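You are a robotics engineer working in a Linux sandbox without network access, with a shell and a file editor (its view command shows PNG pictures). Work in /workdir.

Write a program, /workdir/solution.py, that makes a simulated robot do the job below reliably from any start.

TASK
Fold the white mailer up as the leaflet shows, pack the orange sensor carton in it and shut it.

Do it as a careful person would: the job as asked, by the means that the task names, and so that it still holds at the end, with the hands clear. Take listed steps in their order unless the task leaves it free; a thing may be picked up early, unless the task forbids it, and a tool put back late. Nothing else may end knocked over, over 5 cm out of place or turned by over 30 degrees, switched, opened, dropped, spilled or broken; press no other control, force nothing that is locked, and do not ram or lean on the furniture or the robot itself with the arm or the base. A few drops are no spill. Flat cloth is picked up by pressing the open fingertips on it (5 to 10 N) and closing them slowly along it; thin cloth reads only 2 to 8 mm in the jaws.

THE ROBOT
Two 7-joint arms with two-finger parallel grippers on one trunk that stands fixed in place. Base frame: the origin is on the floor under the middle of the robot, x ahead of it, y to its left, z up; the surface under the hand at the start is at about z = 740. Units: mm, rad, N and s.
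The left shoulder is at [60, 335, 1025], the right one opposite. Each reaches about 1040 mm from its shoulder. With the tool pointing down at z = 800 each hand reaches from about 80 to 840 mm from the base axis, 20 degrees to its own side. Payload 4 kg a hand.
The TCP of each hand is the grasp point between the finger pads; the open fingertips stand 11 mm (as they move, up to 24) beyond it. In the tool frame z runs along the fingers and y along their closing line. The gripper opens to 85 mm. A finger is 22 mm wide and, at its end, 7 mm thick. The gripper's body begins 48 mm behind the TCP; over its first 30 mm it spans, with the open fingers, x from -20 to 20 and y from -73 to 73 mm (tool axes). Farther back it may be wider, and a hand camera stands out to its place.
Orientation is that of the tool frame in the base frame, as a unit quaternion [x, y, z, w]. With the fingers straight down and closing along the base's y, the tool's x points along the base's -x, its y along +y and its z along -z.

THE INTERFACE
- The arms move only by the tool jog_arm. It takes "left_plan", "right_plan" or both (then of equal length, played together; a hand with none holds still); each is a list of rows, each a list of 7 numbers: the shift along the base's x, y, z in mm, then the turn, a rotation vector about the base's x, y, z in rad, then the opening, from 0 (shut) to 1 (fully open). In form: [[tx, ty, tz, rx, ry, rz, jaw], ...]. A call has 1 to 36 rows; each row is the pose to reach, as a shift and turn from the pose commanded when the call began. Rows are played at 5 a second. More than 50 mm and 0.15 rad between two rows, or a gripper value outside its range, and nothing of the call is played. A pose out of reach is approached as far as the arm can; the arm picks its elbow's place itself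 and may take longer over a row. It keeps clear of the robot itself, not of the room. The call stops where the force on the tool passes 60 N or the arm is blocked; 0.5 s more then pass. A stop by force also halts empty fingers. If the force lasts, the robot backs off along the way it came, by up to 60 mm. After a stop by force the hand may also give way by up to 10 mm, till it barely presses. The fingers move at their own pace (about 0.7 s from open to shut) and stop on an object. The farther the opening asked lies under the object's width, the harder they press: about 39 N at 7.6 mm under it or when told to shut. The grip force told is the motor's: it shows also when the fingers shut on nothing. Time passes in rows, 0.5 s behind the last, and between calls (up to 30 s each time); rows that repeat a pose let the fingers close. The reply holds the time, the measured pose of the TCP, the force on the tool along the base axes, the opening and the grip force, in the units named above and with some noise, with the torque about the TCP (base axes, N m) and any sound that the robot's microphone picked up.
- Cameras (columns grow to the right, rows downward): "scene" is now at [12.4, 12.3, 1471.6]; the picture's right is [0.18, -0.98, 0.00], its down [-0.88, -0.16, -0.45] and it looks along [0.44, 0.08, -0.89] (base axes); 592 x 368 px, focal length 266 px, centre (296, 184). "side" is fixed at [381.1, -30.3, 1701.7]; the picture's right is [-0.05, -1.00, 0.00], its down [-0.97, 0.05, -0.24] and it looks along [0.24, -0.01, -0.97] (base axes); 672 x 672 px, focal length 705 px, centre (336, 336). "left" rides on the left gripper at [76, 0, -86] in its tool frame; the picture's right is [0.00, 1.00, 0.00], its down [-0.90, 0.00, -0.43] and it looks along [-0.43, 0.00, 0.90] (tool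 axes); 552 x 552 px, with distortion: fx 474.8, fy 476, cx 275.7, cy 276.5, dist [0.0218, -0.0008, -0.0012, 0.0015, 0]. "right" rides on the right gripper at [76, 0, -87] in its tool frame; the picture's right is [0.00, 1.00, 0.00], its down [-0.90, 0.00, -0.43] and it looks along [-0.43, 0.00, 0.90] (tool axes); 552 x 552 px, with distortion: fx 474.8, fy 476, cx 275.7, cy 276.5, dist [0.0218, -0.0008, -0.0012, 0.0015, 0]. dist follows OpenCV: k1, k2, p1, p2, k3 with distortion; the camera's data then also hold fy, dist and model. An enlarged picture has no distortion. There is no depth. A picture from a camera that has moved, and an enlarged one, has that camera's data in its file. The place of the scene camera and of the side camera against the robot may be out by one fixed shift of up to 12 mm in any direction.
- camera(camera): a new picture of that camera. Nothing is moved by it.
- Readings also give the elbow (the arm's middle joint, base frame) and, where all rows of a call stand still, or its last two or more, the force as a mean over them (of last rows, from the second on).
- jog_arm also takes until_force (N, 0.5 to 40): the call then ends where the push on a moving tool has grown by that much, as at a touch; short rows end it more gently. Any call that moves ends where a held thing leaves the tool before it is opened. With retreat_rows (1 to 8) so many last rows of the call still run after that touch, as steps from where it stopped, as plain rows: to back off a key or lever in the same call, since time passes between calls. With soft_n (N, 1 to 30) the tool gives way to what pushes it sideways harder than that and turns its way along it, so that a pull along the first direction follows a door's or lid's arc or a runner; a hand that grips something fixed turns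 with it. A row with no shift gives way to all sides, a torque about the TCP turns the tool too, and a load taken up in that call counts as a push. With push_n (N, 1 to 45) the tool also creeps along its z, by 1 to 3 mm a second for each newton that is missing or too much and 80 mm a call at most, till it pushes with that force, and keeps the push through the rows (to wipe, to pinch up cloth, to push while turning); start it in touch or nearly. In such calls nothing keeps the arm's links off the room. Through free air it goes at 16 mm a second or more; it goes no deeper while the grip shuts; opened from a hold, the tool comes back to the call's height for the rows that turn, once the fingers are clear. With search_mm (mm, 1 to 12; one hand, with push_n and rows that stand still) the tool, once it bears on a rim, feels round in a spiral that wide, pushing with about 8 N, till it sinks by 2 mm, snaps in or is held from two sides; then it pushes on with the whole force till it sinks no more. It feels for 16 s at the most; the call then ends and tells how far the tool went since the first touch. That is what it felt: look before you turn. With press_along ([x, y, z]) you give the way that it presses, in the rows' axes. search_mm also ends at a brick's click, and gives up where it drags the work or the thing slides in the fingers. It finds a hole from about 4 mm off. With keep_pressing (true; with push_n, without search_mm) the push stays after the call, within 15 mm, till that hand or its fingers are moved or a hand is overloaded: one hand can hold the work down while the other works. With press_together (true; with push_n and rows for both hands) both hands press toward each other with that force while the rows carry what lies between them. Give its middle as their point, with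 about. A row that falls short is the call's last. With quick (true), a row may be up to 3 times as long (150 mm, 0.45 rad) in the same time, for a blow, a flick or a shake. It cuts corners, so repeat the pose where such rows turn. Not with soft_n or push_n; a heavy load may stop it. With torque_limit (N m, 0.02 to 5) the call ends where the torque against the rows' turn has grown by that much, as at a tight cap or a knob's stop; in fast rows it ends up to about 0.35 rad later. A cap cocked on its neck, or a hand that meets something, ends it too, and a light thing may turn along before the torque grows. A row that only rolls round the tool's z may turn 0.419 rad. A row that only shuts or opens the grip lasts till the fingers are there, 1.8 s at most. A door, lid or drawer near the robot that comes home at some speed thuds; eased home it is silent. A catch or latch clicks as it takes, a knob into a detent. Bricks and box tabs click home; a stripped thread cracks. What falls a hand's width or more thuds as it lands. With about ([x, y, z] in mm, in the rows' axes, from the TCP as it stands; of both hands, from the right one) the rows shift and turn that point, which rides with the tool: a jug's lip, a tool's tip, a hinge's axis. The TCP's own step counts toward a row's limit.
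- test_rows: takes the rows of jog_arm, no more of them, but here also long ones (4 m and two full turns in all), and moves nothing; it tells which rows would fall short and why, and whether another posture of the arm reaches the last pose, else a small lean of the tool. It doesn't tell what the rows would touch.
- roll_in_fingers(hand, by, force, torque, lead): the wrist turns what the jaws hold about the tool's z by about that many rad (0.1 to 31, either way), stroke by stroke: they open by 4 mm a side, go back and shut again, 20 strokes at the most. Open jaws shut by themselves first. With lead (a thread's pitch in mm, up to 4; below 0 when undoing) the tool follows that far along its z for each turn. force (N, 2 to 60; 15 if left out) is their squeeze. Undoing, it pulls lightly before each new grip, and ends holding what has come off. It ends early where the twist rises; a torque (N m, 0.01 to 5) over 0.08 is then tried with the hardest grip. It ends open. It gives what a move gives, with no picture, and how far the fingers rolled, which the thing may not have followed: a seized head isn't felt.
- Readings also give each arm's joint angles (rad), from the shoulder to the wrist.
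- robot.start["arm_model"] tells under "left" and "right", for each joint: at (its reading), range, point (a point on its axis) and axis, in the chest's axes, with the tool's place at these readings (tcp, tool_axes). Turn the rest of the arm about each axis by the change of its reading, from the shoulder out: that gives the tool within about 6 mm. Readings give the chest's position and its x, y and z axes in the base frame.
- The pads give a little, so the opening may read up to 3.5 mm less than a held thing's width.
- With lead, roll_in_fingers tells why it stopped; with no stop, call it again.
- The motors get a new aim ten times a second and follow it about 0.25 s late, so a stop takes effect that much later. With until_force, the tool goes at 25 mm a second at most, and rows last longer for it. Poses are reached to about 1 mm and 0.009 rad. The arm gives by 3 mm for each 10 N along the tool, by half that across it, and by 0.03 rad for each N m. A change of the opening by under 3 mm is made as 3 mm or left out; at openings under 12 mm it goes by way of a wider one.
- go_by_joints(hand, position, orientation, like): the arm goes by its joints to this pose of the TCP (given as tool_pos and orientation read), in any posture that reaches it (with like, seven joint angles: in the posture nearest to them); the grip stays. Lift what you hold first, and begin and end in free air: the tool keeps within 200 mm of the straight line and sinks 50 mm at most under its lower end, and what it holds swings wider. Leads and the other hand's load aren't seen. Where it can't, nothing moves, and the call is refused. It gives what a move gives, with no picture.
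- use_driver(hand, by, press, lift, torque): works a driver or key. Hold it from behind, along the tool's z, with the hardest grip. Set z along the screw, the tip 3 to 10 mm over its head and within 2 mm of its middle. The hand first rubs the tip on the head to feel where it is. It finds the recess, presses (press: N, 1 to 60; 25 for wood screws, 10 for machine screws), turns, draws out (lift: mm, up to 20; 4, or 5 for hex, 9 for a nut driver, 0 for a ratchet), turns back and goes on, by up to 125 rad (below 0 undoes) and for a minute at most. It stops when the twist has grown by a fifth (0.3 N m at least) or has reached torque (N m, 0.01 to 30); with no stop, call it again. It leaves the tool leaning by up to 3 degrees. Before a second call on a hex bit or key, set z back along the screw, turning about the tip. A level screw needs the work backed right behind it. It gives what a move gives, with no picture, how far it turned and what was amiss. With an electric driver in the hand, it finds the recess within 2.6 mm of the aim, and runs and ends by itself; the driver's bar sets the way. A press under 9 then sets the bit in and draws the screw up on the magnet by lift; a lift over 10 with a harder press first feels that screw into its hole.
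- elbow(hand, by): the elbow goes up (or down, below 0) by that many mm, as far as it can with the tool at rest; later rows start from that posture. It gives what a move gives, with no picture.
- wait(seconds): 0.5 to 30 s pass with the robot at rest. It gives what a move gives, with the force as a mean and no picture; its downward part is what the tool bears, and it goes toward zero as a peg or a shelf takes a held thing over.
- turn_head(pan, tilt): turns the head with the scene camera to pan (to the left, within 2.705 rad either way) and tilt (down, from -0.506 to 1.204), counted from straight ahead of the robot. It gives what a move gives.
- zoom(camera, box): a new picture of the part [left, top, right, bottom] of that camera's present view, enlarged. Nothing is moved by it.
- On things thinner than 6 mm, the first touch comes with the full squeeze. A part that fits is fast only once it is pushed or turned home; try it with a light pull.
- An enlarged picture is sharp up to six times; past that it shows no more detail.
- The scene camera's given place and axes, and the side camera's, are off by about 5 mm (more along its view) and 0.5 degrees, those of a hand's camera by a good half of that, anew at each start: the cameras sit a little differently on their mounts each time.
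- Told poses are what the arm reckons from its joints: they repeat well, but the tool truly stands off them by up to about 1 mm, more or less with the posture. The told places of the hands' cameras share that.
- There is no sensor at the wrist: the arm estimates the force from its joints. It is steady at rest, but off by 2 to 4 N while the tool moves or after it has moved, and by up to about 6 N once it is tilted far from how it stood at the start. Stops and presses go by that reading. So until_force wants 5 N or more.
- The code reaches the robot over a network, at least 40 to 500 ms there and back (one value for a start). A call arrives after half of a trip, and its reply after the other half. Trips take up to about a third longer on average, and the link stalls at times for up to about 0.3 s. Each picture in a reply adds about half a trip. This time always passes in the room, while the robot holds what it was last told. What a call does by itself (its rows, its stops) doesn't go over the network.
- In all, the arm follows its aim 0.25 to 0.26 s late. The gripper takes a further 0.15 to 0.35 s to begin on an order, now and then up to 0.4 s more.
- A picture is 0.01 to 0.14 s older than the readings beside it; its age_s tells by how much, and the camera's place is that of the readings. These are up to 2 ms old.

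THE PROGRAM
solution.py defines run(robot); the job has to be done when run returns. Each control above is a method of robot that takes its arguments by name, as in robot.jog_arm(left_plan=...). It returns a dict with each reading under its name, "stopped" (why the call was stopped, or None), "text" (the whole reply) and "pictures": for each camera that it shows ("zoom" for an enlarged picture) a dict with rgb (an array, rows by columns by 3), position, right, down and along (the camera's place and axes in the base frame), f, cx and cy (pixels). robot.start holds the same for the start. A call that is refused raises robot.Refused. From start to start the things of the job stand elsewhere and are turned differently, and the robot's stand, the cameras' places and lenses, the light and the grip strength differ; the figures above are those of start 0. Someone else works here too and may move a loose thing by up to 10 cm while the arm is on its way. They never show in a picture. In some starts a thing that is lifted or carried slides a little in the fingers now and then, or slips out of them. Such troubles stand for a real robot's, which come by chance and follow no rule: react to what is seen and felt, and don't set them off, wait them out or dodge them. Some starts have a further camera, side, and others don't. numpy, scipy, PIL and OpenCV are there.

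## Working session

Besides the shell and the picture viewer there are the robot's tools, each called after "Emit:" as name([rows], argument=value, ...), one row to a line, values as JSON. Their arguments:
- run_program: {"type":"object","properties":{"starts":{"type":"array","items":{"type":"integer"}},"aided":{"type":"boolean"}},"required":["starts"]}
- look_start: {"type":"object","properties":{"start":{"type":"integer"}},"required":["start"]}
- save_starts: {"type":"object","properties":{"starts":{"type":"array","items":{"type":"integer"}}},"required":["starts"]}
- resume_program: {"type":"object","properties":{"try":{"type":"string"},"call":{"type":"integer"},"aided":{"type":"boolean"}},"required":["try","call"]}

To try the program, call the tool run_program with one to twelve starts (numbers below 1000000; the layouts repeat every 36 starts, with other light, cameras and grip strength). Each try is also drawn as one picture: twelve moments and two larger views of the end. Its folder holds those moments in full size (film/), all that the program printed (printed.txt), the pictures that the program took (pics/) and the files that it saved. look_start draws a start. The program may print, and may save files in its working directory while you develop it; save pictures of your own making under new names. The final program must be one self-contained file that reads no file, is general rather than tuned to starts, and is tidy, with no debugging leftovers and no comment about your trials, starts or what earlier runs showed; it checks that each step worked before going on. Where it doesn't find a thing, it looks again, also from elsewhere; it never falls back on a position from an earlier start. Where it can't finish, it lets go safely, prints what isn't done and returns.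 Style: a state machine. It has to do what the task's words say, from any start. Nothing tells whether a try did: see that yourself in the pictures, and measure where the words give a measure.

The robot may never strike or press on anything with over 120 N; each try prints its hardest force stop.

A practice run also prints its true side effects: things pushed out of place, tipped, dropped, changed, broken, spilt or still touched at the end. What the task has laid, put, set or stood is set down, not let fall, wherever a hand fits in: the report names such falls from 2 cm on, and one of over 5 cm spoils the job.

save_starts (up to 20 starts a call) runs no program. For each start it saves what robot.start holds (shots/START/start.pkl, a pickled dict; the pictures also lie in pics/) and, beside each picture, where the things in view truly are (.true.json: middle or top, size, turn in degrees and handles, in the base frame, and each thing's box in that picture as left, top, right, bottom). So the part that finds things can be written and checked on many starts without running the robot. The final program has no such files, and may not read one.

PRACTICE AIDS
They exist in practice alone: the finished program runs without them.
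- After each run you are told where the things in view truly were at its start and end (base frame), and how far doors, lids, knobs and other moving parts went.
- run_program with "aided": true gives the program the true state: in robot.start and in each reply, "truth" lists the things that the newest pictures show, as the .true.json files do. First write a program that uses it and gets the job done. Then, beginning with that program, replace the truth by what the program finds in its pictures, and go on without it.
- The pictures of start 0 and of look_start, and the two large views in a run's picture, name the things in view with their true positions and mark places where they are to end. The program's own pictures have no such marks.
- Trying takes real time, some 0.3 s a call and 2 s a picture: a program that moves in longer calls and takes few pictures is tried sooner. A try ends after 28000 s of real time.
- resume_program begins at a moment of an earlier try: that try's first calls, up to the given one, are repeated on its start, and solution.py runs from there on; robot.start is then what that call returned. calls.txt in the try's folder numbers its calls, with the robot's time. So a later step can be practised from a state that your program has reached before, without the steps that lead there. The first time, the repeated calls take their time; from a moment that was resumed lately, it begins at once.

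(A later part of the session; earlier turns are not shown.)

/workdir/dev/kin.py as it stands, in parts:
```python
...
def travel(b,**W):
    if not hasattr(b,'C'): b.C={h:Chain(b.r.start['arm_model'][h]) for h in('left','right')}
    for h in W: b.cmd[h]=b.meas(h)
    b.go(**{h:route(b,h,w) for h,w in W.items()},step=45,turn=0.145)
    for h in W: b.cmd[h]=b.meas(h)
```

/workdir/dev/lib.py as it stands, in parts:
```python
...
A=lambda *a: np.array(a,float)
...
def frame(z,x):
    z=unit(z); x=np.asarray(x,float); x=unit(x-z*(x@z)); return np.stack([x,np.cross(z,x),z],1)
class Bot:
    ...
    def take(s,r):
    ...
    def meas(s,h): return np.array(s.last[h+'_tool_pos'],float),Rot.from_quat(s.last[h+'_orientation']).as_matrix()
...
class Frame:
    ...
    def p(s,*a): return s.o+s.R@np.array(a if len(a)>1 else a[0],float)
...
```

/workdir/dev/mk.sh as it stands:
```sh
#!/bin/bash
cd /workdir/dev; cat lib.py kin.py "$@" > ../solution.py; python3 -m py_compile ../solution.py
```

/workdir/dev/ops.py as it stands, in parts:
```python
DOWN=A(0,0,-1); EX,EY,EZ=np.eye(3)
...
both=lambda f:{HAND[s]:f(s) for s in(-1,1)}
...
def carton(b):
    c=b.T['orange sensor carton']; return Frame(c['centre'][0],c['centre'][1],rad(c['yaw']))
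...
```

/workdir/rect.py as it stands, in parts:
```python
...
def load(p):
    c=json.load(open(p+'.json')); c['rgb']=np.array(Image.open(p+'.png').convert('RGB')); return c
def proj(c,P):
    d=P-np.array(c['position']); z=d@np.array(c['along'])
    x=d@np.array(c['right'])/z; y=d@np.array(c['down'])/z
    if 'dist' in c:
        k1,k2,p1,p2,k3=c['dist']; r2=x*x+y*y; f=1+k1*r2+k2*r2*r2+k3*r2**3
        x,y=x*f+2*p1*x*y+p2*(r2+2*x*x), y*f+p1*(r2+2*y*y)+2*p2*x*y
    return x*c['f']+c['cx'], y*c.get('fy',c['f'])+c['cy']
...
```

Emit:
resume_program(try="runs/048_start0", call=352, aided=true)

```text
start 0: the program ran to its end; ended at 924 s after 29 calls; force stops 0; side effects: none; picture: runs/049_start0/film.png
truly, at the start (base frame, mm): white mailer middle [540.0, -113.0, 741.0], turned -163.0 degrees; orange sensor carton middle [610.0, 83.0, 754.0], turned -105.0 degrees; white mailer inside top [541.0, -116.0, 743.0], turned -163.0 degrees; white mailer left front ear middle [621.0, -8.0, 741.0], turned to -0.0 degrees (shut 90.0, open 0.0); white mailer front wall middle [518.0, -37.0, 741.0], turned to 0.0 degrees (shut 90.0, open 0.0); white mailer right lid wing middle [492.0, -291.0, 741.0], turned to 0.0 degrees (shut 90.0, open 0.0); white mailer right back ear middle [460.0, -218.0, 741.0], turned to 0.0 degrees (shut 90.0, open 0.0); white mailer lid middle [585.0, -263.0, 741.0], turned to -0.0 degrees (shut 90.0, open 0.0); white mailer back wall middle [563.0, -188.0, 741.0], turned to -0.0 degrees (shut 90.0, open 0.0); white mailer right outer wall middle [429.0, -146.0, 741.0], turned to -0.0 degrees (shut 90.0, open 0.0); white mailer right front ear middle [415.0, -69.0, 741.0], turned to -0.0 degrees (shut 90.0,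 open 0.0); white mailer right wall top middle [399.0, -155.0, 741.0], turned to -0.0 degrees (shut 90.0, open 0.0); white mailer tuck flap middle [606.0, -333.0, 741.0], turned to -0.0 degrees (shut 90.0, open 0.0); white mailer right inner wall middle [371.0, -163.0, 741.0], turned to -0.0 degrees (shut 90.0, open 0.0); white mailer left outer wall middle [651.0, -79.0, 741.0], turned to -0.0 degrees (shut 90.0, open 0.0); white mailer left wall top middle [681.0, -71.0, 741.0], turned to -0.0 degrees (shut 90.0, open 0.0)
truly, at the end (base frame, mm): white mailer middle [458.0, -80.0, 741.0], turned -93.0 degrees; orange sensor carton middle [457.0, -67.0, 757.0], turned -93.0 degrees; white mailer inside top [462.0, -80.0, 743.0], turned -93.0 degrees; white mailer right wall top middle [454.0, -165.0, 796.0], turned to 93.4 degrees (shut 90.0, open 0.0); white mailer right front ear middle [425.0, -164.0, 768.0], turned to 89.4 degrees (shut 90.0, open 0.0); white mailer right outer wall middle [454.0, -169.0, 769.0], turned to 89.5 degrees (shut 90.0, open 0.0); white mailer right inner wall middle [454.0, -161.0, 769.0], turned to 85.8 degrees (shut 90.0, open 0.0); white mailer right lid wing middle [455.0, -153.0, 775.0], turned to 103.2 degrees (shut 90.0, open 0.0); white mailer left wall top middle [461.0, 5.0, 796.0], turned to 91.0 degrees (shut 90.0, open 0.0); blue patch lead middle [512.0, -463.0, 742.0]; white mailer left front ear middle [432.0, 6.0, 768.0], turned to 89.4 degrees (shut 90.0, open 0.0); white mailer left outer wall middle [462.0, 8.0, 769.0], turned to 89.5 degrees (shut 90.0, open 0.0); white mailer left inner wall middle [461.0, 1.0, 770.0], turned to 88.2 degrees (shut 90.0, open 0.0); white mailer left lid wing middle [461.0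, -8.0, 775.0], turned to 103.3 degrees (shut 90.0, open 0.0); white mailer lid middle [458.0, -80.0, 795.0], turned to 90.9 degrees (shut 90.0, open 0.0); blue plug middle [614.0, -440.0, 746.0], turned -90.0 degrees
truly, parts that move: white mailer left front ear turns from 90 (shut) to 0 (open) degrees: -0 at the start, -0 to 89.4 on the way, 89.4 at the end; white mailer front wall turns from 90 (shut) to 0 (open) degrees: 0 at the start, 0 to 90.5 on the way, 89.1 at the end; white mailer right lid wing turns from 90 (shut) to 0 (open) degrees: 0 at the start, 0 to 172 on the way, 103.2 at the end; white mailer right back ear turns from 90 (shut) to 0 (open) degrees: 0 at the start, 0 to 0 on the way, 0 at the end; white mailer lid turns from 90 (shut) to 0 (open) degrees: -0 at the start, -9.4 to 90.9 on the way, 90.9 at the end; white mailer back wall turns from 90 (shut) to 0 (open) degrees: -0 at the start, -0 to 91.4 on the way, 91.3 at the end; white mailer right outer wall turns from 90 (shut) to 0 (open) degrees: -0 at the start, -0 to 89.5 on the way, 89.5 at the end; white mailer right front ear turns from 90 (shut) to 0 (open) degrees: -0 at the start, -0 to 89.4 on the way, 89.4 at the end
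 2 24|67.6) R(1 -1 2|62.1) bw=90 fw=90 liw=88 llw=104 low=90 lwt=91 lid=4 riw=86 rlw=103 row=90 rwt=94 tf=53 @457,-80,741 -93 t0
866 (6, 70) L(-2 2 24|67.6) R(1 0 3|62.1) bw=90 fw=90 liw=88 llw=104 low=90 lwt=91 lid=7 riw=86 rlw=103 row=90 rwt=94 tf=64 @457,-80,741 -93 t0
868 (12, 85) L(-2 2 24|67.6) R(1 -2 6|62.1) bw=91 fw=90 liw=88 llw=103 low=90 lwt=91 lid=12 riw=86 rlw=103 row=90 rwt=94 tf=79 @457,-80,741 -93 t0
869 (25, 98) L(-2 2 24|67.6) R(-0 -2 6|62.3) bw=91 fw=90 liw=88 llw=103 low=90 lwt=91 lid=26 riw=86 rlw=103 row=90 rwt=94 tf=93 @457,-80,741 -93 t0
871 (40, 112) L(-2 2 24|67.6) R(-3 -2 7|62.9) bw=91 fw=90 liw=88 llw=103 low=90 lwt=91 lid=42 riw=86 rlw=103 row=90 rwt=94 tf=107 @457,-80,741 -93 t0
872 (50, 122) L(-2 2 24|67.6) R(-4 -3 6|62.9) bw=90 fw=90 liw=88 llw=103 low=90 lwt=91 lid=54 riw=86 rlw=103 row=90 rwt=94 tf=114 @457,-80,741 -93 t0
873 (58, 126) L(-1 2 24|67.6) R(-5 -2 4|62.9) bw=89 fw=90 liw=88 llw=103 low=90 lwt=91 lid=64 riw=86 rlw=103 row=90 rwt=94 tf=116 @458,-80,741 -92 t0
874 (65, 124) L(-1 2 24|67.6) R(-5 -0 8|63.2) bw=89 fw=90 liw=88 llw=103 low=90 lwt=91 lid=69 riw=86 rlw=103 row=90 rwt=94 tf=113 @458,-80,741 -92 t0
875 (-40, 68, 62) L(-1 2 24|67.6) R(0 -0 4|63.2) bw=90 fw=90 liw=88 llw=103 low=90 lwt=91 lid=68 riw=86 rlw=103 row=90 rwt=94 tf=112 @458,-80,741 -92 t0
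877 (-46, 65, 65) L(-1 2 24|67.6) R(1 -1 10|65.2) bw=91 fw=90 liw=88 llw=103 low=90 lwt=91 lid=67 riw=86 rlw=103 row=90 rwt=93 tf=106 @458,-80,741 -92 t0
878 (-54, 61, 70) L(-1 2 24|67.6) R(3 -1 6|71.3) bw=91 fw=90 liw=88 llw=103 low=90 lwt=91 lid=76 riw=86 rlw=103 row=90 rwt=93 tf=101 @458,-80,741 -92 t0
879 (-56, 56, 70) L(-1 2 24|67.6) R(4 -1 8|71.3) bw=91 fw=90 liw=88 llw=103 low=90 lwt=91 lid=83 riw=86 rlw=103 row=90 rwt=93 tf=96 @458,-80,741 -92 t0
880 (-56, 53, 70) L(-1 2 24|67.6) R(2 -0 7|71.3) bw=91 fw=89 liw=88 llw=103 low=90 lwt=91 lid=91 riw=86 rlw=103 row=90 rwt=93 tf=89 @458,-80,741 -92 t0
888 off L(-1 2 24|67.6) R(0 -1 -1|70.5) bw=91 fw=89 liw=88 llw=103 low=90 lwt=91 lid=91 riw=86 rlw=103 row=90 rwt=93 tf=89 @458,-80,741 -93 t0
890 free L(-1 2 24|67.6) R(1 -1 0|70.5) bw=91 fw=89 liw=88 llw=103 low=90 lwt=91 lid=91 riw=86 rlw=103 row=90 rwt=93 tf=89 @458,-80,741 -93 t0
  (left the tool) 2 5
903 end L(0 1 -1|30.4) R(-1 0 0|30.4) liw=88 llw=103 low=90 lwt=91 lid=91 riw=86 rlw=103 row=90 rwt=93 tf=89 @458,-80,741 -93 t0
924 later L(0 2 -1|30.4) R(-1 0 0|30.4) liw=88 llw=103 low=90 lwt=91 lid=91 riw=86 rlw=103 row=90 rwt=93 tf=89 @458,-80,741 -93 t0
```

```bash
cd /workdir; cat runs/049_start0/printed.txt | cut -c1-150 | sed 's/ low=90//; s/ row=90//; s/ [lr]wt=9[0-9]//g; s/ [lr]iw=8[0-9]//g' | head -6
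```

```text
864 bear L(-2 1 20|67.3) R(-2 -1 1|62.1) bw=90 fw=90 llw=104 rlw=103 tf=52 @457,-80,741 -93 t0
865 (3, 55) L(-2 2 24|67.6) R(1 -1 2|62.1) bw=90 fw=90 llw=104 lid=4 rlw=103 tf=53 @457,-80,741 -93 t0
866 (6, 70) L(-2 2 24|67.6) R(1 0 3|62.1) bw=90 fw=90 llw=104 lid=7 rlw=103 tf=64 @457,-80,741 -93 t0
868 (12, 85) L(-2 2 24|67.6) R(1 -2 6|62.1) bw=91 fw=90 llw=103 lid=12 rlw=103 tf=79 @457,-80,741 -93 t0
869 (25, 98) L(-2 2 24|67.6) R(-0 -2 6|62.3) bw=91 fw=90 llw=103 lid=26 rlw=103 tf=93 @457,-80,741 -93 t0
871 (40, 112) L(-2 2 24|67.6) R(-3 -2 7|62.9) bw=91 fw=90 llw=103 lid=42 rlw=103 tf=107 @457,-80,741 -93 t0
```

View /workdir/runs/049_start0/film.png

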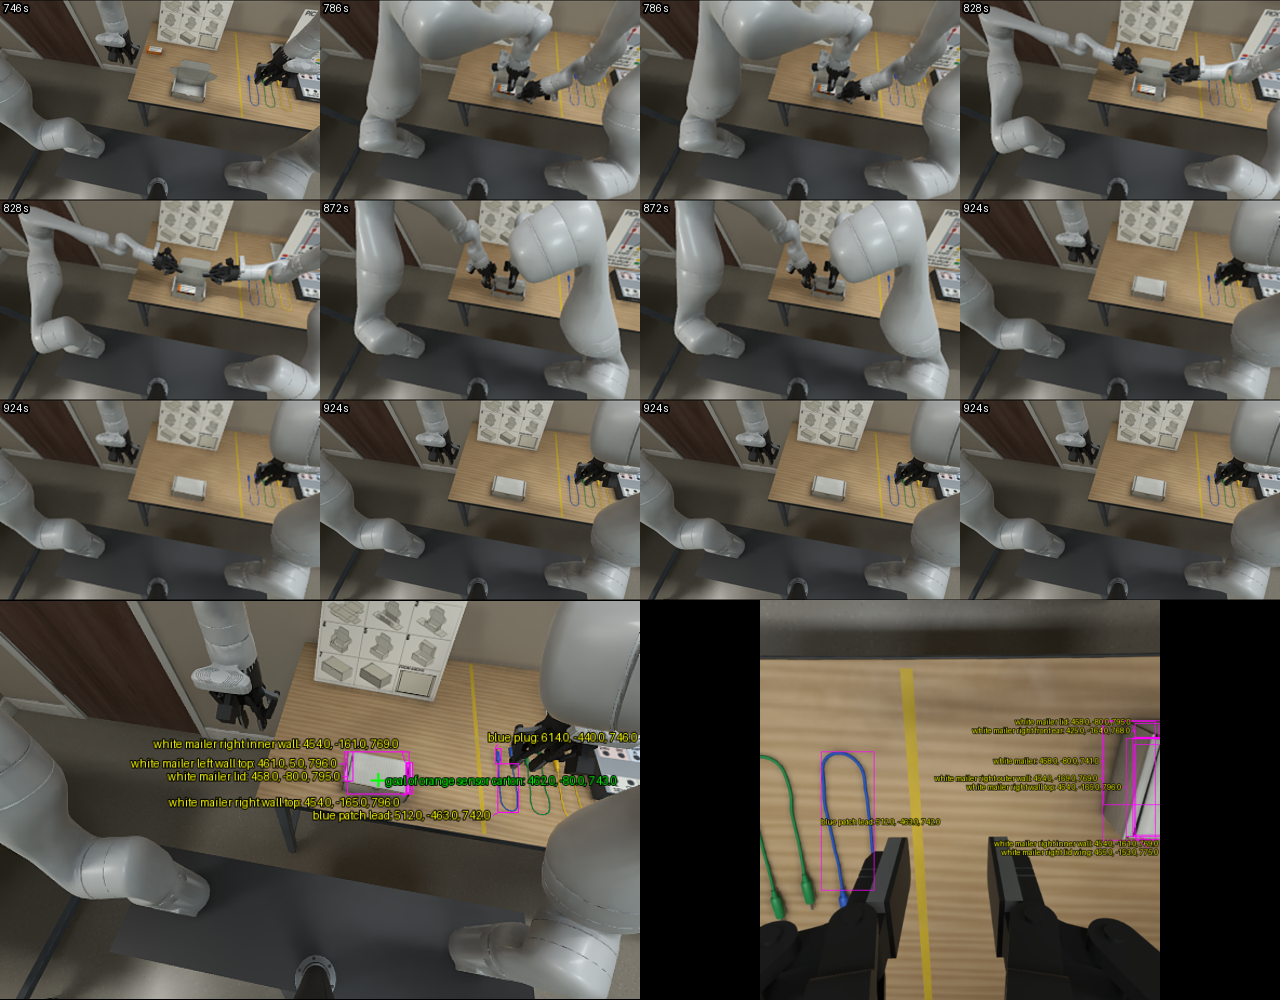

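```bash
cd /workdir
cp dev/ops.py dev/ops_049.py; cat rect.py; cat summ.py; python3 summ.py | cut -c1-200
```

```text
import json,numpy as np,cv2
from PIL import Image
def load(p):
    c=json.load(open(p+'.json')); c['rgb']=np.array(Image.open(p+'.png').convert('RGB')); return c
def proj(c,P):
    d=P-np.array(c['position']); z=d@np.array(c['along'])
    x=d@np.array(c['right'])/z; y=d@np.array(c['down'])/z
    if 'dist' in c:
        k1,k2,p1,p2,k3=c['dist']; r2=x*x+y*y; f=1+k1*r2+k2*r2*r2+k3*r2**3
        x,y=x*f+2*p1*x*y+p2*(r2+2*x*x), y*f+p1*(r2+2*y*y)+2*p2*x*y
    return x*c['f']+c['cx'], y*c.get('fy',c['f'])+c['cy']
if __name__=='__main__':
    c=load('runs/003_start0/pics/012_zoom')
    a=np.radians(-163.3); R=np.array([[np.cos(a),-np.sin(a),0],[np.sin(a),np.cos(a),0],[0,0,1]])
    k=3
    xs=np.arange(-230,230,1/k); ys=np.arange(280,-130,-1/k)
    X,Y=np.meshgrid(xs,ys)
    P=np.stack([X,Y,0*X+2],-1)@R.T+np.array([540,-113,741])
    u,v=proj(c,P)
    im=cv2.remap(c['rgb'],u.astype('f4'),v.astype('f4'),cv2.INTER_CUBIC)
    Image.fromarray(im).save('pics/rect.png')
import json,pickle,numpy as np
for s in range(36):
    T={}
    import glob
    for f in glob.glob(f'shots/{s}/pics/*.true.json'):
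        for t in json.load(open(f))['things']: T[t['name']]=t
    st=pickle.load(open(f'shots/{s}/start.pkl','rb'))
    m=T.get('white mailer');c=T.get('orange sensor carton')
    print(s,m['centre'],m['size'],m['yaw'],'|',c['centre'],c['size'],c['yaw'],'|',T['white mailer inside']['size'], list(st['pictures']), st['head pan, tilt'], [n for n in T if 'mailer' not in n and 'orange' not in n])
0 [540.0, -113.0, 741.0] [176.0, 103.0, 3.0] -163.0 | [610.0, 83.0, 754.0] [100.0, 42.0, 28.0] -105.0 | [132.0, 76.0] ['scene', 'right', 'left', 'side'] [0.178, 1.107] []
1 [568.0, -67.0, 741.0] [176.0, 103.0, 3.0] -149.0 | [616.0, 205.0, 754.0] [100.0, 42.0, 28.0] -42.0 | [132.0, 76.0] ['scene', 'right', 'left', 'side'] [0.447, 1.028] []
2 [578.0, -102.0, 741.0] [176.0, 103.0, 3.0] -55.0 | [385.0, -15.0, 754.0] [100.0, 42.0, 28.0] -9.0 | [132.0, 76.0] ['scene', 'right', 'left', 'side'] [-0.138, 1.007] []
3 [536.0, -125.0, 741.0] [176.0, 103.0, 3.0] 66.0 | [526.0, 137.0, 754.0] [100.0, 42.0, 28.0] -70.0 | [132.0, 76.0] ['scene', 'right', 'left', 'side'] [0.014, 0.972] []
4 [471.0, -152.0, 741.0] [176.0, 103.0, 3.0] -173.0 | [677.0, 131.0, 754.0] [100.0, 42.0, 28.0] -20.0 | [132.0, 76.0] ['scene', 'right', 'left', 'side'] [-0.365, 1.107] ['blue plug', 'blue patch lead'
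5 [431.0, -139.0, 741.0] [176.0, 103.0, 3.0] -50.0 | [469.0, 178.0, 754.0] [100.0, 42.0, 28.0] -24.0 | [132.0, 76.0] ['scene', 'right', 'left', 'side'] [0.258, 1.201] ['blue plug']
6 [543.0, -163.0, 741.0] [176.0, 103.0, 3.0] -42.0 | [400.0, 185.0, 754.0] [100.0, 42.0, 28.0] 56.0 | [132.0, 76.0] ['scene', 'right', 'left', 'side'] [-0.009, 1.021] []
7 [606.0, -241.0, 741.0] [176.0, 103.0, 3.0] -57.0 | [625.0, 54.0, 754.0] [100.0, 42.0, 28.0] 46.0 | [132.0, 76.0] ['scene', 'right', 'left', 'side'] [-0.047, 0.937] []
8 [480.0, 12.0, 741.0] [176.0, 103.0, 3.0] -62.0 | [485.0, 282.0, 754.0] [100.0, 42.0, 28.0] -104.0 | [132.0, 76.0] ['scene', 'right', 'left', 'side'] [0.487, 1.059] []
9 [552.0, 11.0, 741.0] [176.0, 103.0, 3.0] -63.0 | [529.0, 302.0, 754.0] [100.0, 42.0, 28.0] 174.0 | [132.0, 76.0] ['scene', 'right', 'left', 'side'] [0.182, 0.969] []
10 [534.0, -160.0, 741.0] [176.0, 103.0, 3.0] -24.0 | [461.0, 119.0, 754.0] [100.0, 42.0, 28.0] -137.0 | [132.0, 76.0] ['scene', 'right', 'left', 'side'] [-0.031, 0.976] []
11 [560.0, -55.0, 741.0] [176.0, 103.0, 3.0] -105.0 | [377.0, 59.0, 754.0] [100.0, 42.0, 28.0] -65.0 | [132.0, 76.0] ['scene', 'right', 'left', 'side'] [0.084, 1.012] []
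12 [592.0, -158.0, 741.0] [176.0, 103.0, 3.0] -141.0 | [528.0, 74.0, 754.0] [100.0, 42.0, 28.0] -70.0 | [132.0, 76.0] ['scene', 'right', 'left', 'side'] [0.239, 1.089] []
13 [565.0, -44.0, 741.0] [176.0, 103.0, 3.0] -85.0 | [431.0, 167.0, 754.0] [100.0, 42.0, 28.0] 120.0 | [132.0, 76.0] ['scene', 'right', 'left', 'side'] [0.204, 1.012] []
14 [671.0, -85.0, 741.0] [176.0, 103.0, 3.0] 142.0 | [450.0, 100.0, 754.0] [100.0, 42.0, 28.0] 28.0 | [132.0, 76.0] ['scene', 'right', 'left', 'side'] [-0.389, 1.004] []
15 [620.0, -192.0, 741.0] [176.0, 103.0, 3.0] -19.0 | [551.0, 68.0, 754.0] [100.0, 42.0, 28.0] 37.0 | [132.0, 76.0] ['scene', 'right', 'left', 'side'] [0.272, 0.817] []
16 [364.0, -143.0, 741.0] [176.0, 103.0, 3.0] -99.0 | [562.0, 128.0, 754.0] [100.0, 42.0, 28.0] -123.0 | [132.0, 76.0] ['scene', 'right', 'left', 'side'] [-0.094, 1.045] ['blue plug', 'green plug', 'b
17 [426.0, -110.0, 741.0] [176.0, 103.0, 3.0] -66.0 | [473.0, 145.0, 754.0] [100.0, 42.0, 28.0] 81.0 | [132.0, 76.0] ['scene', 'right', 'left', 'side'] [-0.211, 1.058] ['blue plug']
18 [586.0, -159.0, 741.0] [176.0, 103.0, 3.0] 43.0 | [481.0, 122.0, 754.0] [100.0, 42.0, 28.0] 68.0 | [132.0, 76.0] ['scene', 'right', 'left', 'side'] [0.021, 0.963] []
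19 [436.0, -41.0, 741.0] [176.0, 103.0, 3.0] -53.0 | [426.0, 220.0, 754.0] [100.0, 42.0, 28.0] 154.0 | [132.0, 76.0] ['scene', 'right', 'left', 'side'] [-0.047, 1.171] []
20 [480.0, -85.0, 741.0] [176.0, 103.0, 3.0] 169.0 | [577.0, 75.0, 754.0] [100.0, 42.0, 28.0] -162.0 | [132.0, 76.0] ['scene', 'right', 'left', 'side'] [-0.054, 0.986] []
21 [607.0, -163.0, 741.0] [176.0, 103.0, 3.0] -79.0 | [477.0, 64.0, 754.0] [100.0, 42.0, 28.0] -38.0 | [132.0, 76.0] ['scene', 'right', 'left', 'side'] [-0.246, 0.97] []
22 [395.0, -95.0, 741.0] [176.0, 103.0, 3.0] -116.0 | [579.0, 60.0, 754.0] [100.0, 42.0, 28.0] -59.0 | [132.0, 76.0] ['scene', 'right', 'left', 'side'] [-0.239, 1.079] []
23 [392.0, -133.0, 741.0] [176.0, 103.0, 3.0] -73.0 | [514.0, 99.0, 754.0] [100.0, 42.0, 28.0] 1.0 | [132.0, 76.0] ['scene', 'right', 'left', 'side'] [-0.531, 1.084] []
24 [539.0, 4.0, 741.0] [176.0, 103.0, 3.0] 66.0 | [444.0, 228.0, 754.0] [100.0, 42.0, 28.0] 163.0 | [132.0, 76.0] ['scene', 'right', 'left', 'side'] [0.243, 0.988] []
25 [635.0, -168.0, 741.0] [176.0, 103.0, 3.0] -59.0 | [518.0, 163.0, 754.0] [100.0, 42.0, 28.0] 124.0 | [132.0, 76.0] ['scene', 'right', 'left', 'side'] [-0.337, 1.054] []
26 [590.0, -76.0, 741.0] [176.0, 103.0, 3.0] -143.0 | [374.0, 71.0, 754.0] [100.0, 42.0, 28.0] 21.0 | [132.0, 76.0] ['scene', 'right', 'left', 'side'] [-0.187, 1.047] []
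27 [484.0, -140.0, 741.0] [176.0, 103.0, 3.0] 35.0 | [580.0, 130.0, 754.0] [100.0, 42.0, 28.0] -137.0 | [132.0, 76.0] ['scene', 'right', 'left', 'side'] [-0.208, 1.011] ['blue plug', 'blue patch lead'
28 [541.0, -94.0, 741.0] [176.0, 103.0, 3.0] -95.0 | [611.0, 171.0, 754.0] [100.0, 42.0, 28.0] -140.0 | [132.0, 76.0] ['scene', 'right', 'left', 'side'] [0.084, 0.97] []
29 [521.0, -5.0, 741.0] [176.0, 103.0, 3.0] 165.0 | [542.0, 365.0, 754.0] [100.0, 42.0, 28.0] -87.0 | [132.0, 76.0] ['scene', 'right', 'left', 'side'] [0.178, 0.984] []
30 [552.0, -113.0, 741.0] [176.0, 103.0, 3.0] -141.0 | [562.0, 132.0, 754.0] [100.0, 42.0, 28.0] 100.0 | [132.0, 76.0] ['scene', 'right', 'left', 'side'] [-0.129, 0.962] []
31 [527.0, -160.0, 741.0] [176.0, 103.0, 3.0] -50.0 | [573.0, 131.0, 754.0] [100.0, 42.0, 28.0] -37.0 | [132.0, 76.0] ['scene', 'right', 'left', 'side'] [0.012, 0.979] []
32 [545.0, -122.0, 741.0] [176.0, 103.0, 3.0] -172.0 | [549.0, 165.0, 754.0] [100.0, 42.0, 28.0] 142.0 | [132.0, 76.0] ['scene', 'right', 'left', 'side'] [-0.162, 0.976] []
33 [359.0, -180.0, 742.0] [176.0, 103.0, 3.0] -129.0 | [536.0, 152.0, 754.0] [100.0, 42.0, 28.0] 41.0 | [132.0, 76.0] ['scene', 'right', 'left', 'side'] [-0.124, 1.068] ['blue plug', 'green plug', 'ye
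34 [623.0, -94.0, 741.0] [176.0, 103.0, 3.0] -73.0 | [499.0, 172.0, 754.0] [100.0, 42.0, 28.0] -77.0 | [132.0, 76.0] ['scene', 'right', 'left', 'side'] [0.387, 1.058] []
35 [423.0, -141.0, 741.0] [176.0, 103.0, 3.0] -10.0 | [630.0, 122.0, 754.0] [100.0, 42.0, 28.0] 179.0 | [132.0, 76.0] ['scene', 'right', 'left', 'side'] [-0.141, 1.019] ['blue plug', 'blue patch lead'
```

```bash
cd /workdir; cat > lay2.py <<'E'
import pickle,numpy as np,cv2,sys
from rect import proj
from PIL import Image
ims=[]
for s in range(36):
    st=pickle.load(open(f'shots/{s}/start.pkl','rb')); c=st['pictures']['side']
    k=1/4.6; xs=np.arange(1050,130,-1/k); ys=np.arange(600,-600,-1/k)
    Y,X=np.meshgrid(ys,xs); u,v=proj(c,np.stack([X,Y,0*X+741],-1))
    im=cv2.remap(np.ascontiguousarray(c['rgb']),u.astype('f4'),v.astype('f4'),cv2.INTER_LINEAR)
    cv2.putText(im,str(s),(3,14),0,.5,(255,0,0),2); ims.append(im)
Image.fromarray(np.vstack([np.hstack(ims[i:i+6]) for i in range(0,36,6)])).save('pics/lay.png')
E
python3 lay2.py
```

```text
(no output)
```

View /workdir/pics/lay.png

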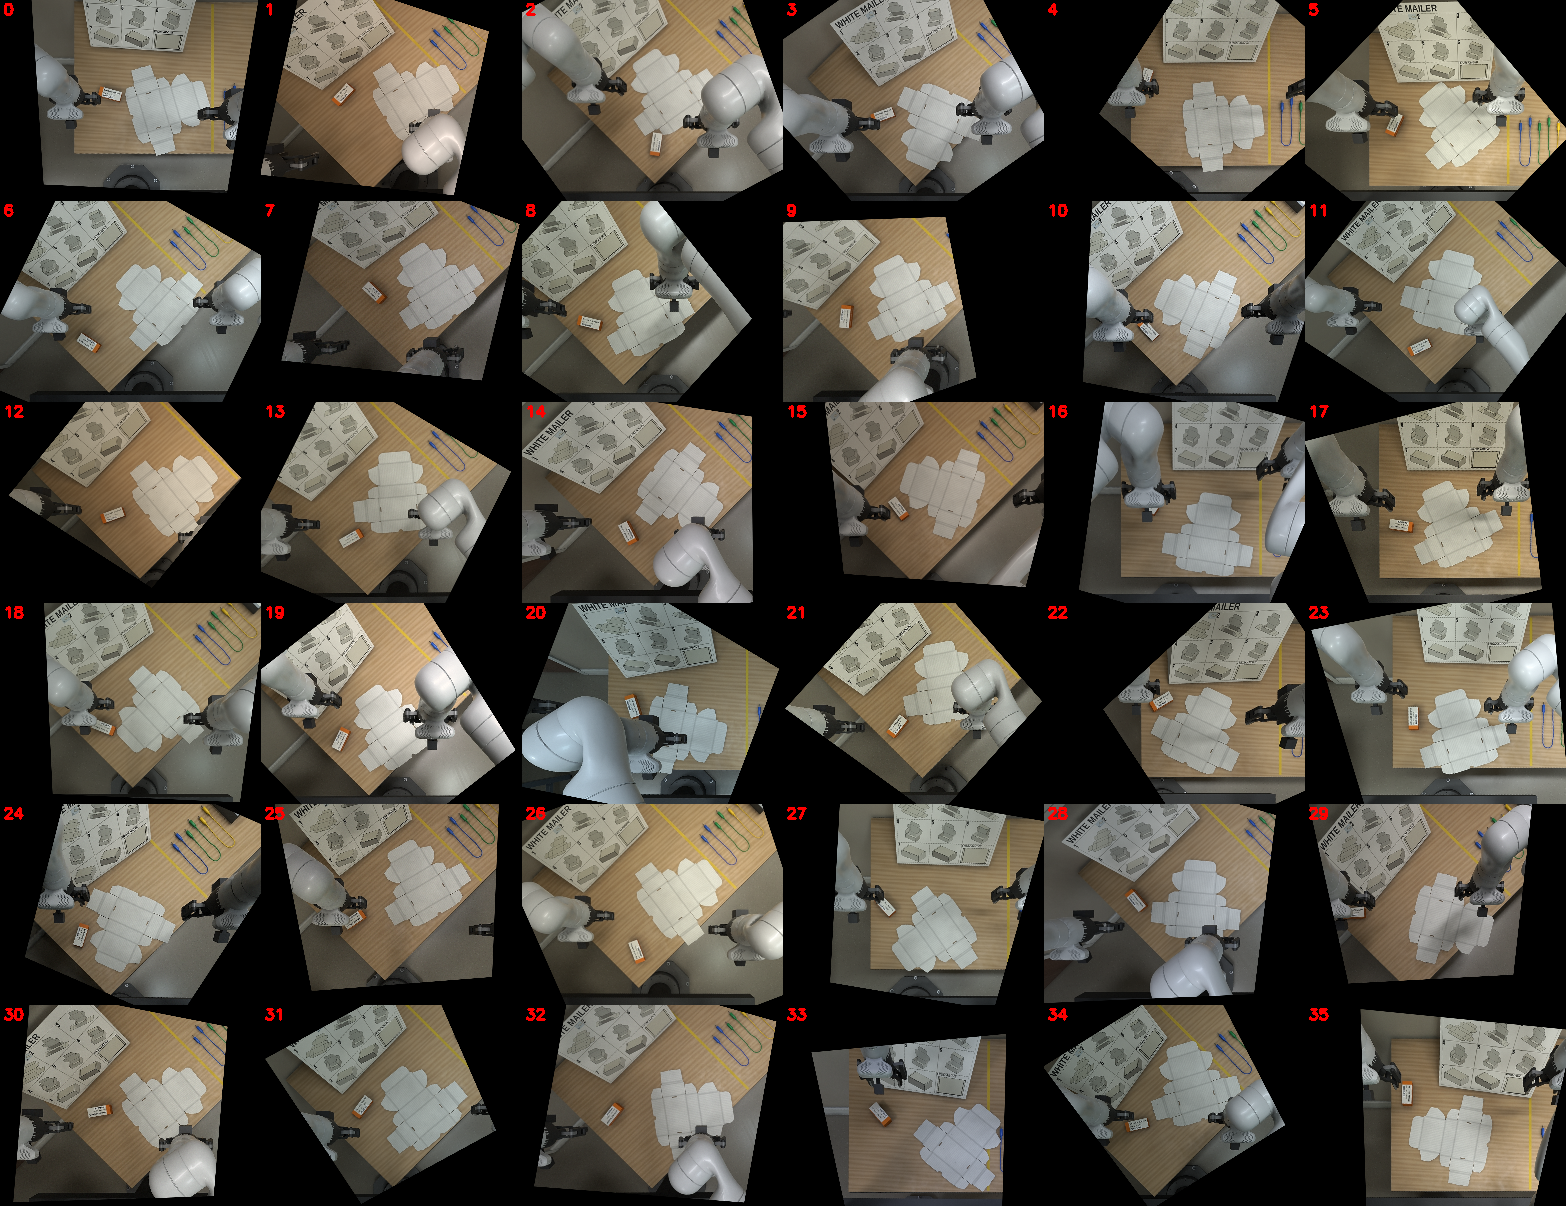

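```bash
cd /workdir; ls runs/048_start0/pics runs/046_start0/pics runs/040_start0/pics runs/049_start0/pics | grep -v json | tr '\n' ' '; cat runs/048_start0/pics/$(ls runs/048_start0/pics | grep 'zoom.json' | head -1); python3 - <<'E'
from PIL import Image
import glob,numpy as np
f=sorted(glob.glob('/workdir/runs/048_start0/pics/*zoom.png'))[:2]+sorted(glob.glob('/workdir/runs/040_start0/pics/*zoom.png'))[-1:]+sorted(glob.glob('/workdir/runs/049_start0/pics/*zoom.png'))[-1:]
ims=[Image.open(x).convert('RGB') for x in f]; print([i.size for i in ims])
W=max(i.size[0] for i in ims);H=max(i.size[1] for i in ims)
m=Image.new('RGB',(2*W,2*H))
for k,i in enumerate(ims): m.paste(i,(k%2*W,k//2*H))
m.save('/workdir/pics/m.png')
E
```

```text
runs/046_start0/pics: 313_scene.png 314_zoom.png  runs/048_start0/pics: 399_scene.png 400_zoom.png 411_zoom.png 420_zoom.png 423_zoom.png 425_zoom.png 440_zoom.png  runs/049_start0/pics: 442_scene.png 443_zoom.png {"position": [12.4, 12.3, 1471.6], "right": [0.177, -0.9842, 0.0], "down": [-0.8804, -0.1583, -0.4471], "along": [0.44, 0.0791, -0.8945], "f": 1429.3, "cx": -10.8, "cy": 345.5, "age_s": 0.037}[(592, 368), (592, 368), (592, 368)]ls: cannot access 'runs/040_start0/pics': No such file or directory
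```

View /workdir/pics/m.png

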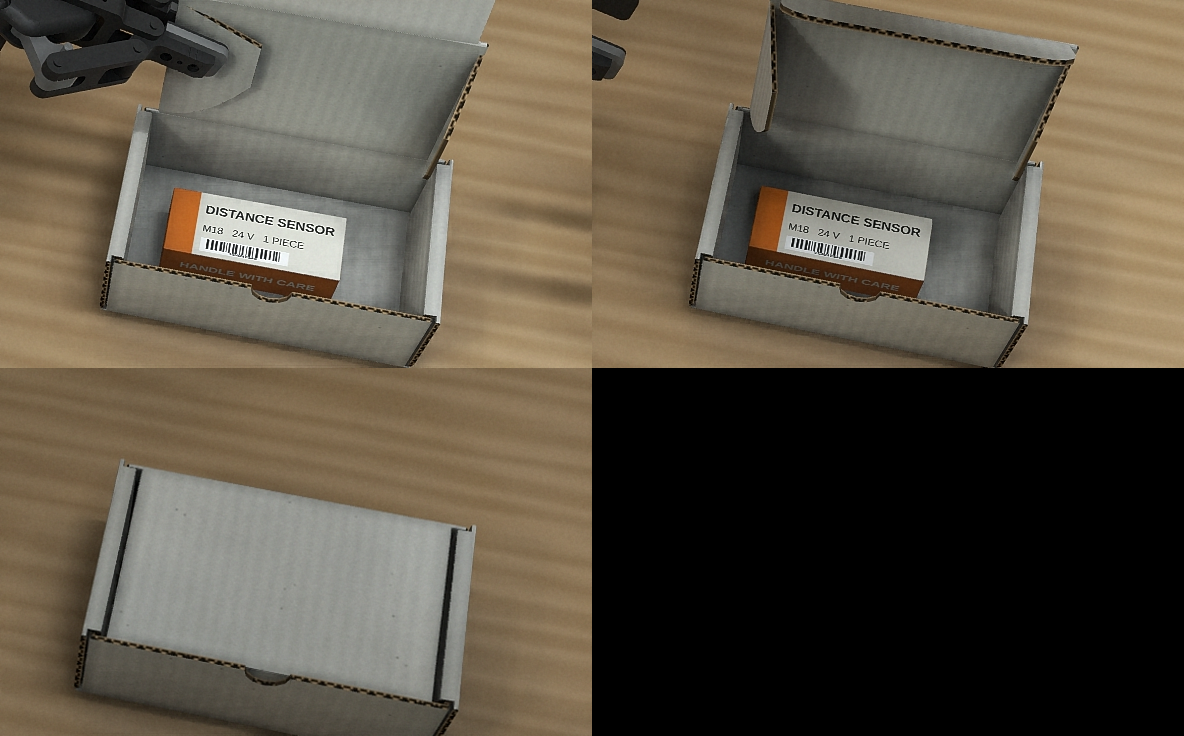

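```bash
cd /workdir
mkdir -p data; cat > dev/e5.py <<'E'
import pickle
def run(robot):
    b=Bot(robot); D=dict(model=robot.start['arm_model'],shots=[])
    def keep(tag,r,c): b.take(r); D['shots'].append(dict(tag=tag,pic=r['pictures'][c],q={h:b.last[h+'_joint angles'] for h in('left','right')},pose={h:b.meas(h) for h in('left','right')},w={h:b.last[h+'_gripper_width'] for h in('left','right')},T=dict(b.T))); return r['pictures'][c]
    def zoom(tag,k,P):
        u,v=proj(k,P); box=[max(0,u.min()),max(0,v.min()),min(592,u.max()),min(368,v.max())]
        keep(tag,robot.zoom(camera='scene',box=[int(x) for x in box]),'zoom')
    rest=lambda s:(A(340,-s*370,1040),frame(DOWN,(1,0,0)),0.4)
    travel(b,**both(rest)); r=b.take(robot.turn_head(pan=0.0,tilt=1.02)); print(list(r['pictures']),r['text'][-300:])
    k=keep('scene',robot.camera(camera='scene'),'scene')
    zoom('map',k,np.array([[170,0,740],[1050,0,740],[520,520,740],[520,-520,740]]))
    m=b.T['white mailer']; M=Frame(*m['centre'][:2],rad(m['yaw'])); c=M.p(0,55,0)
    ring=lambda c,r:c+r*np.array([[1,0,0],[-1,0,0],[0,1,0],[0,-1,0]])
    zoom('blank',k,ring(c,235)); zoom('carton',k,ring(carton(b).o,90))
    for h,s in(('right',1),):
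        for a in(-90,0,90):
            x=A(np.cos(rad(a)),np.sin(rad(a)),0); p=c+x*60+EZ*205; p[0]=min(p[0],700)
            travel(b,**{h:(p,frame(DOWN,x),1)}); keep(h,robot.camera(camera=h),h)
        travel(b,**{h:rest(s)})
    zoom('blank',k,ring(c,235))
    pickle.dump(D,open('survey.pkl','wb')); print(b.last['clock'])
E
bash dev/mk.sh ops.py e5.py
```

```text
(no output)
```

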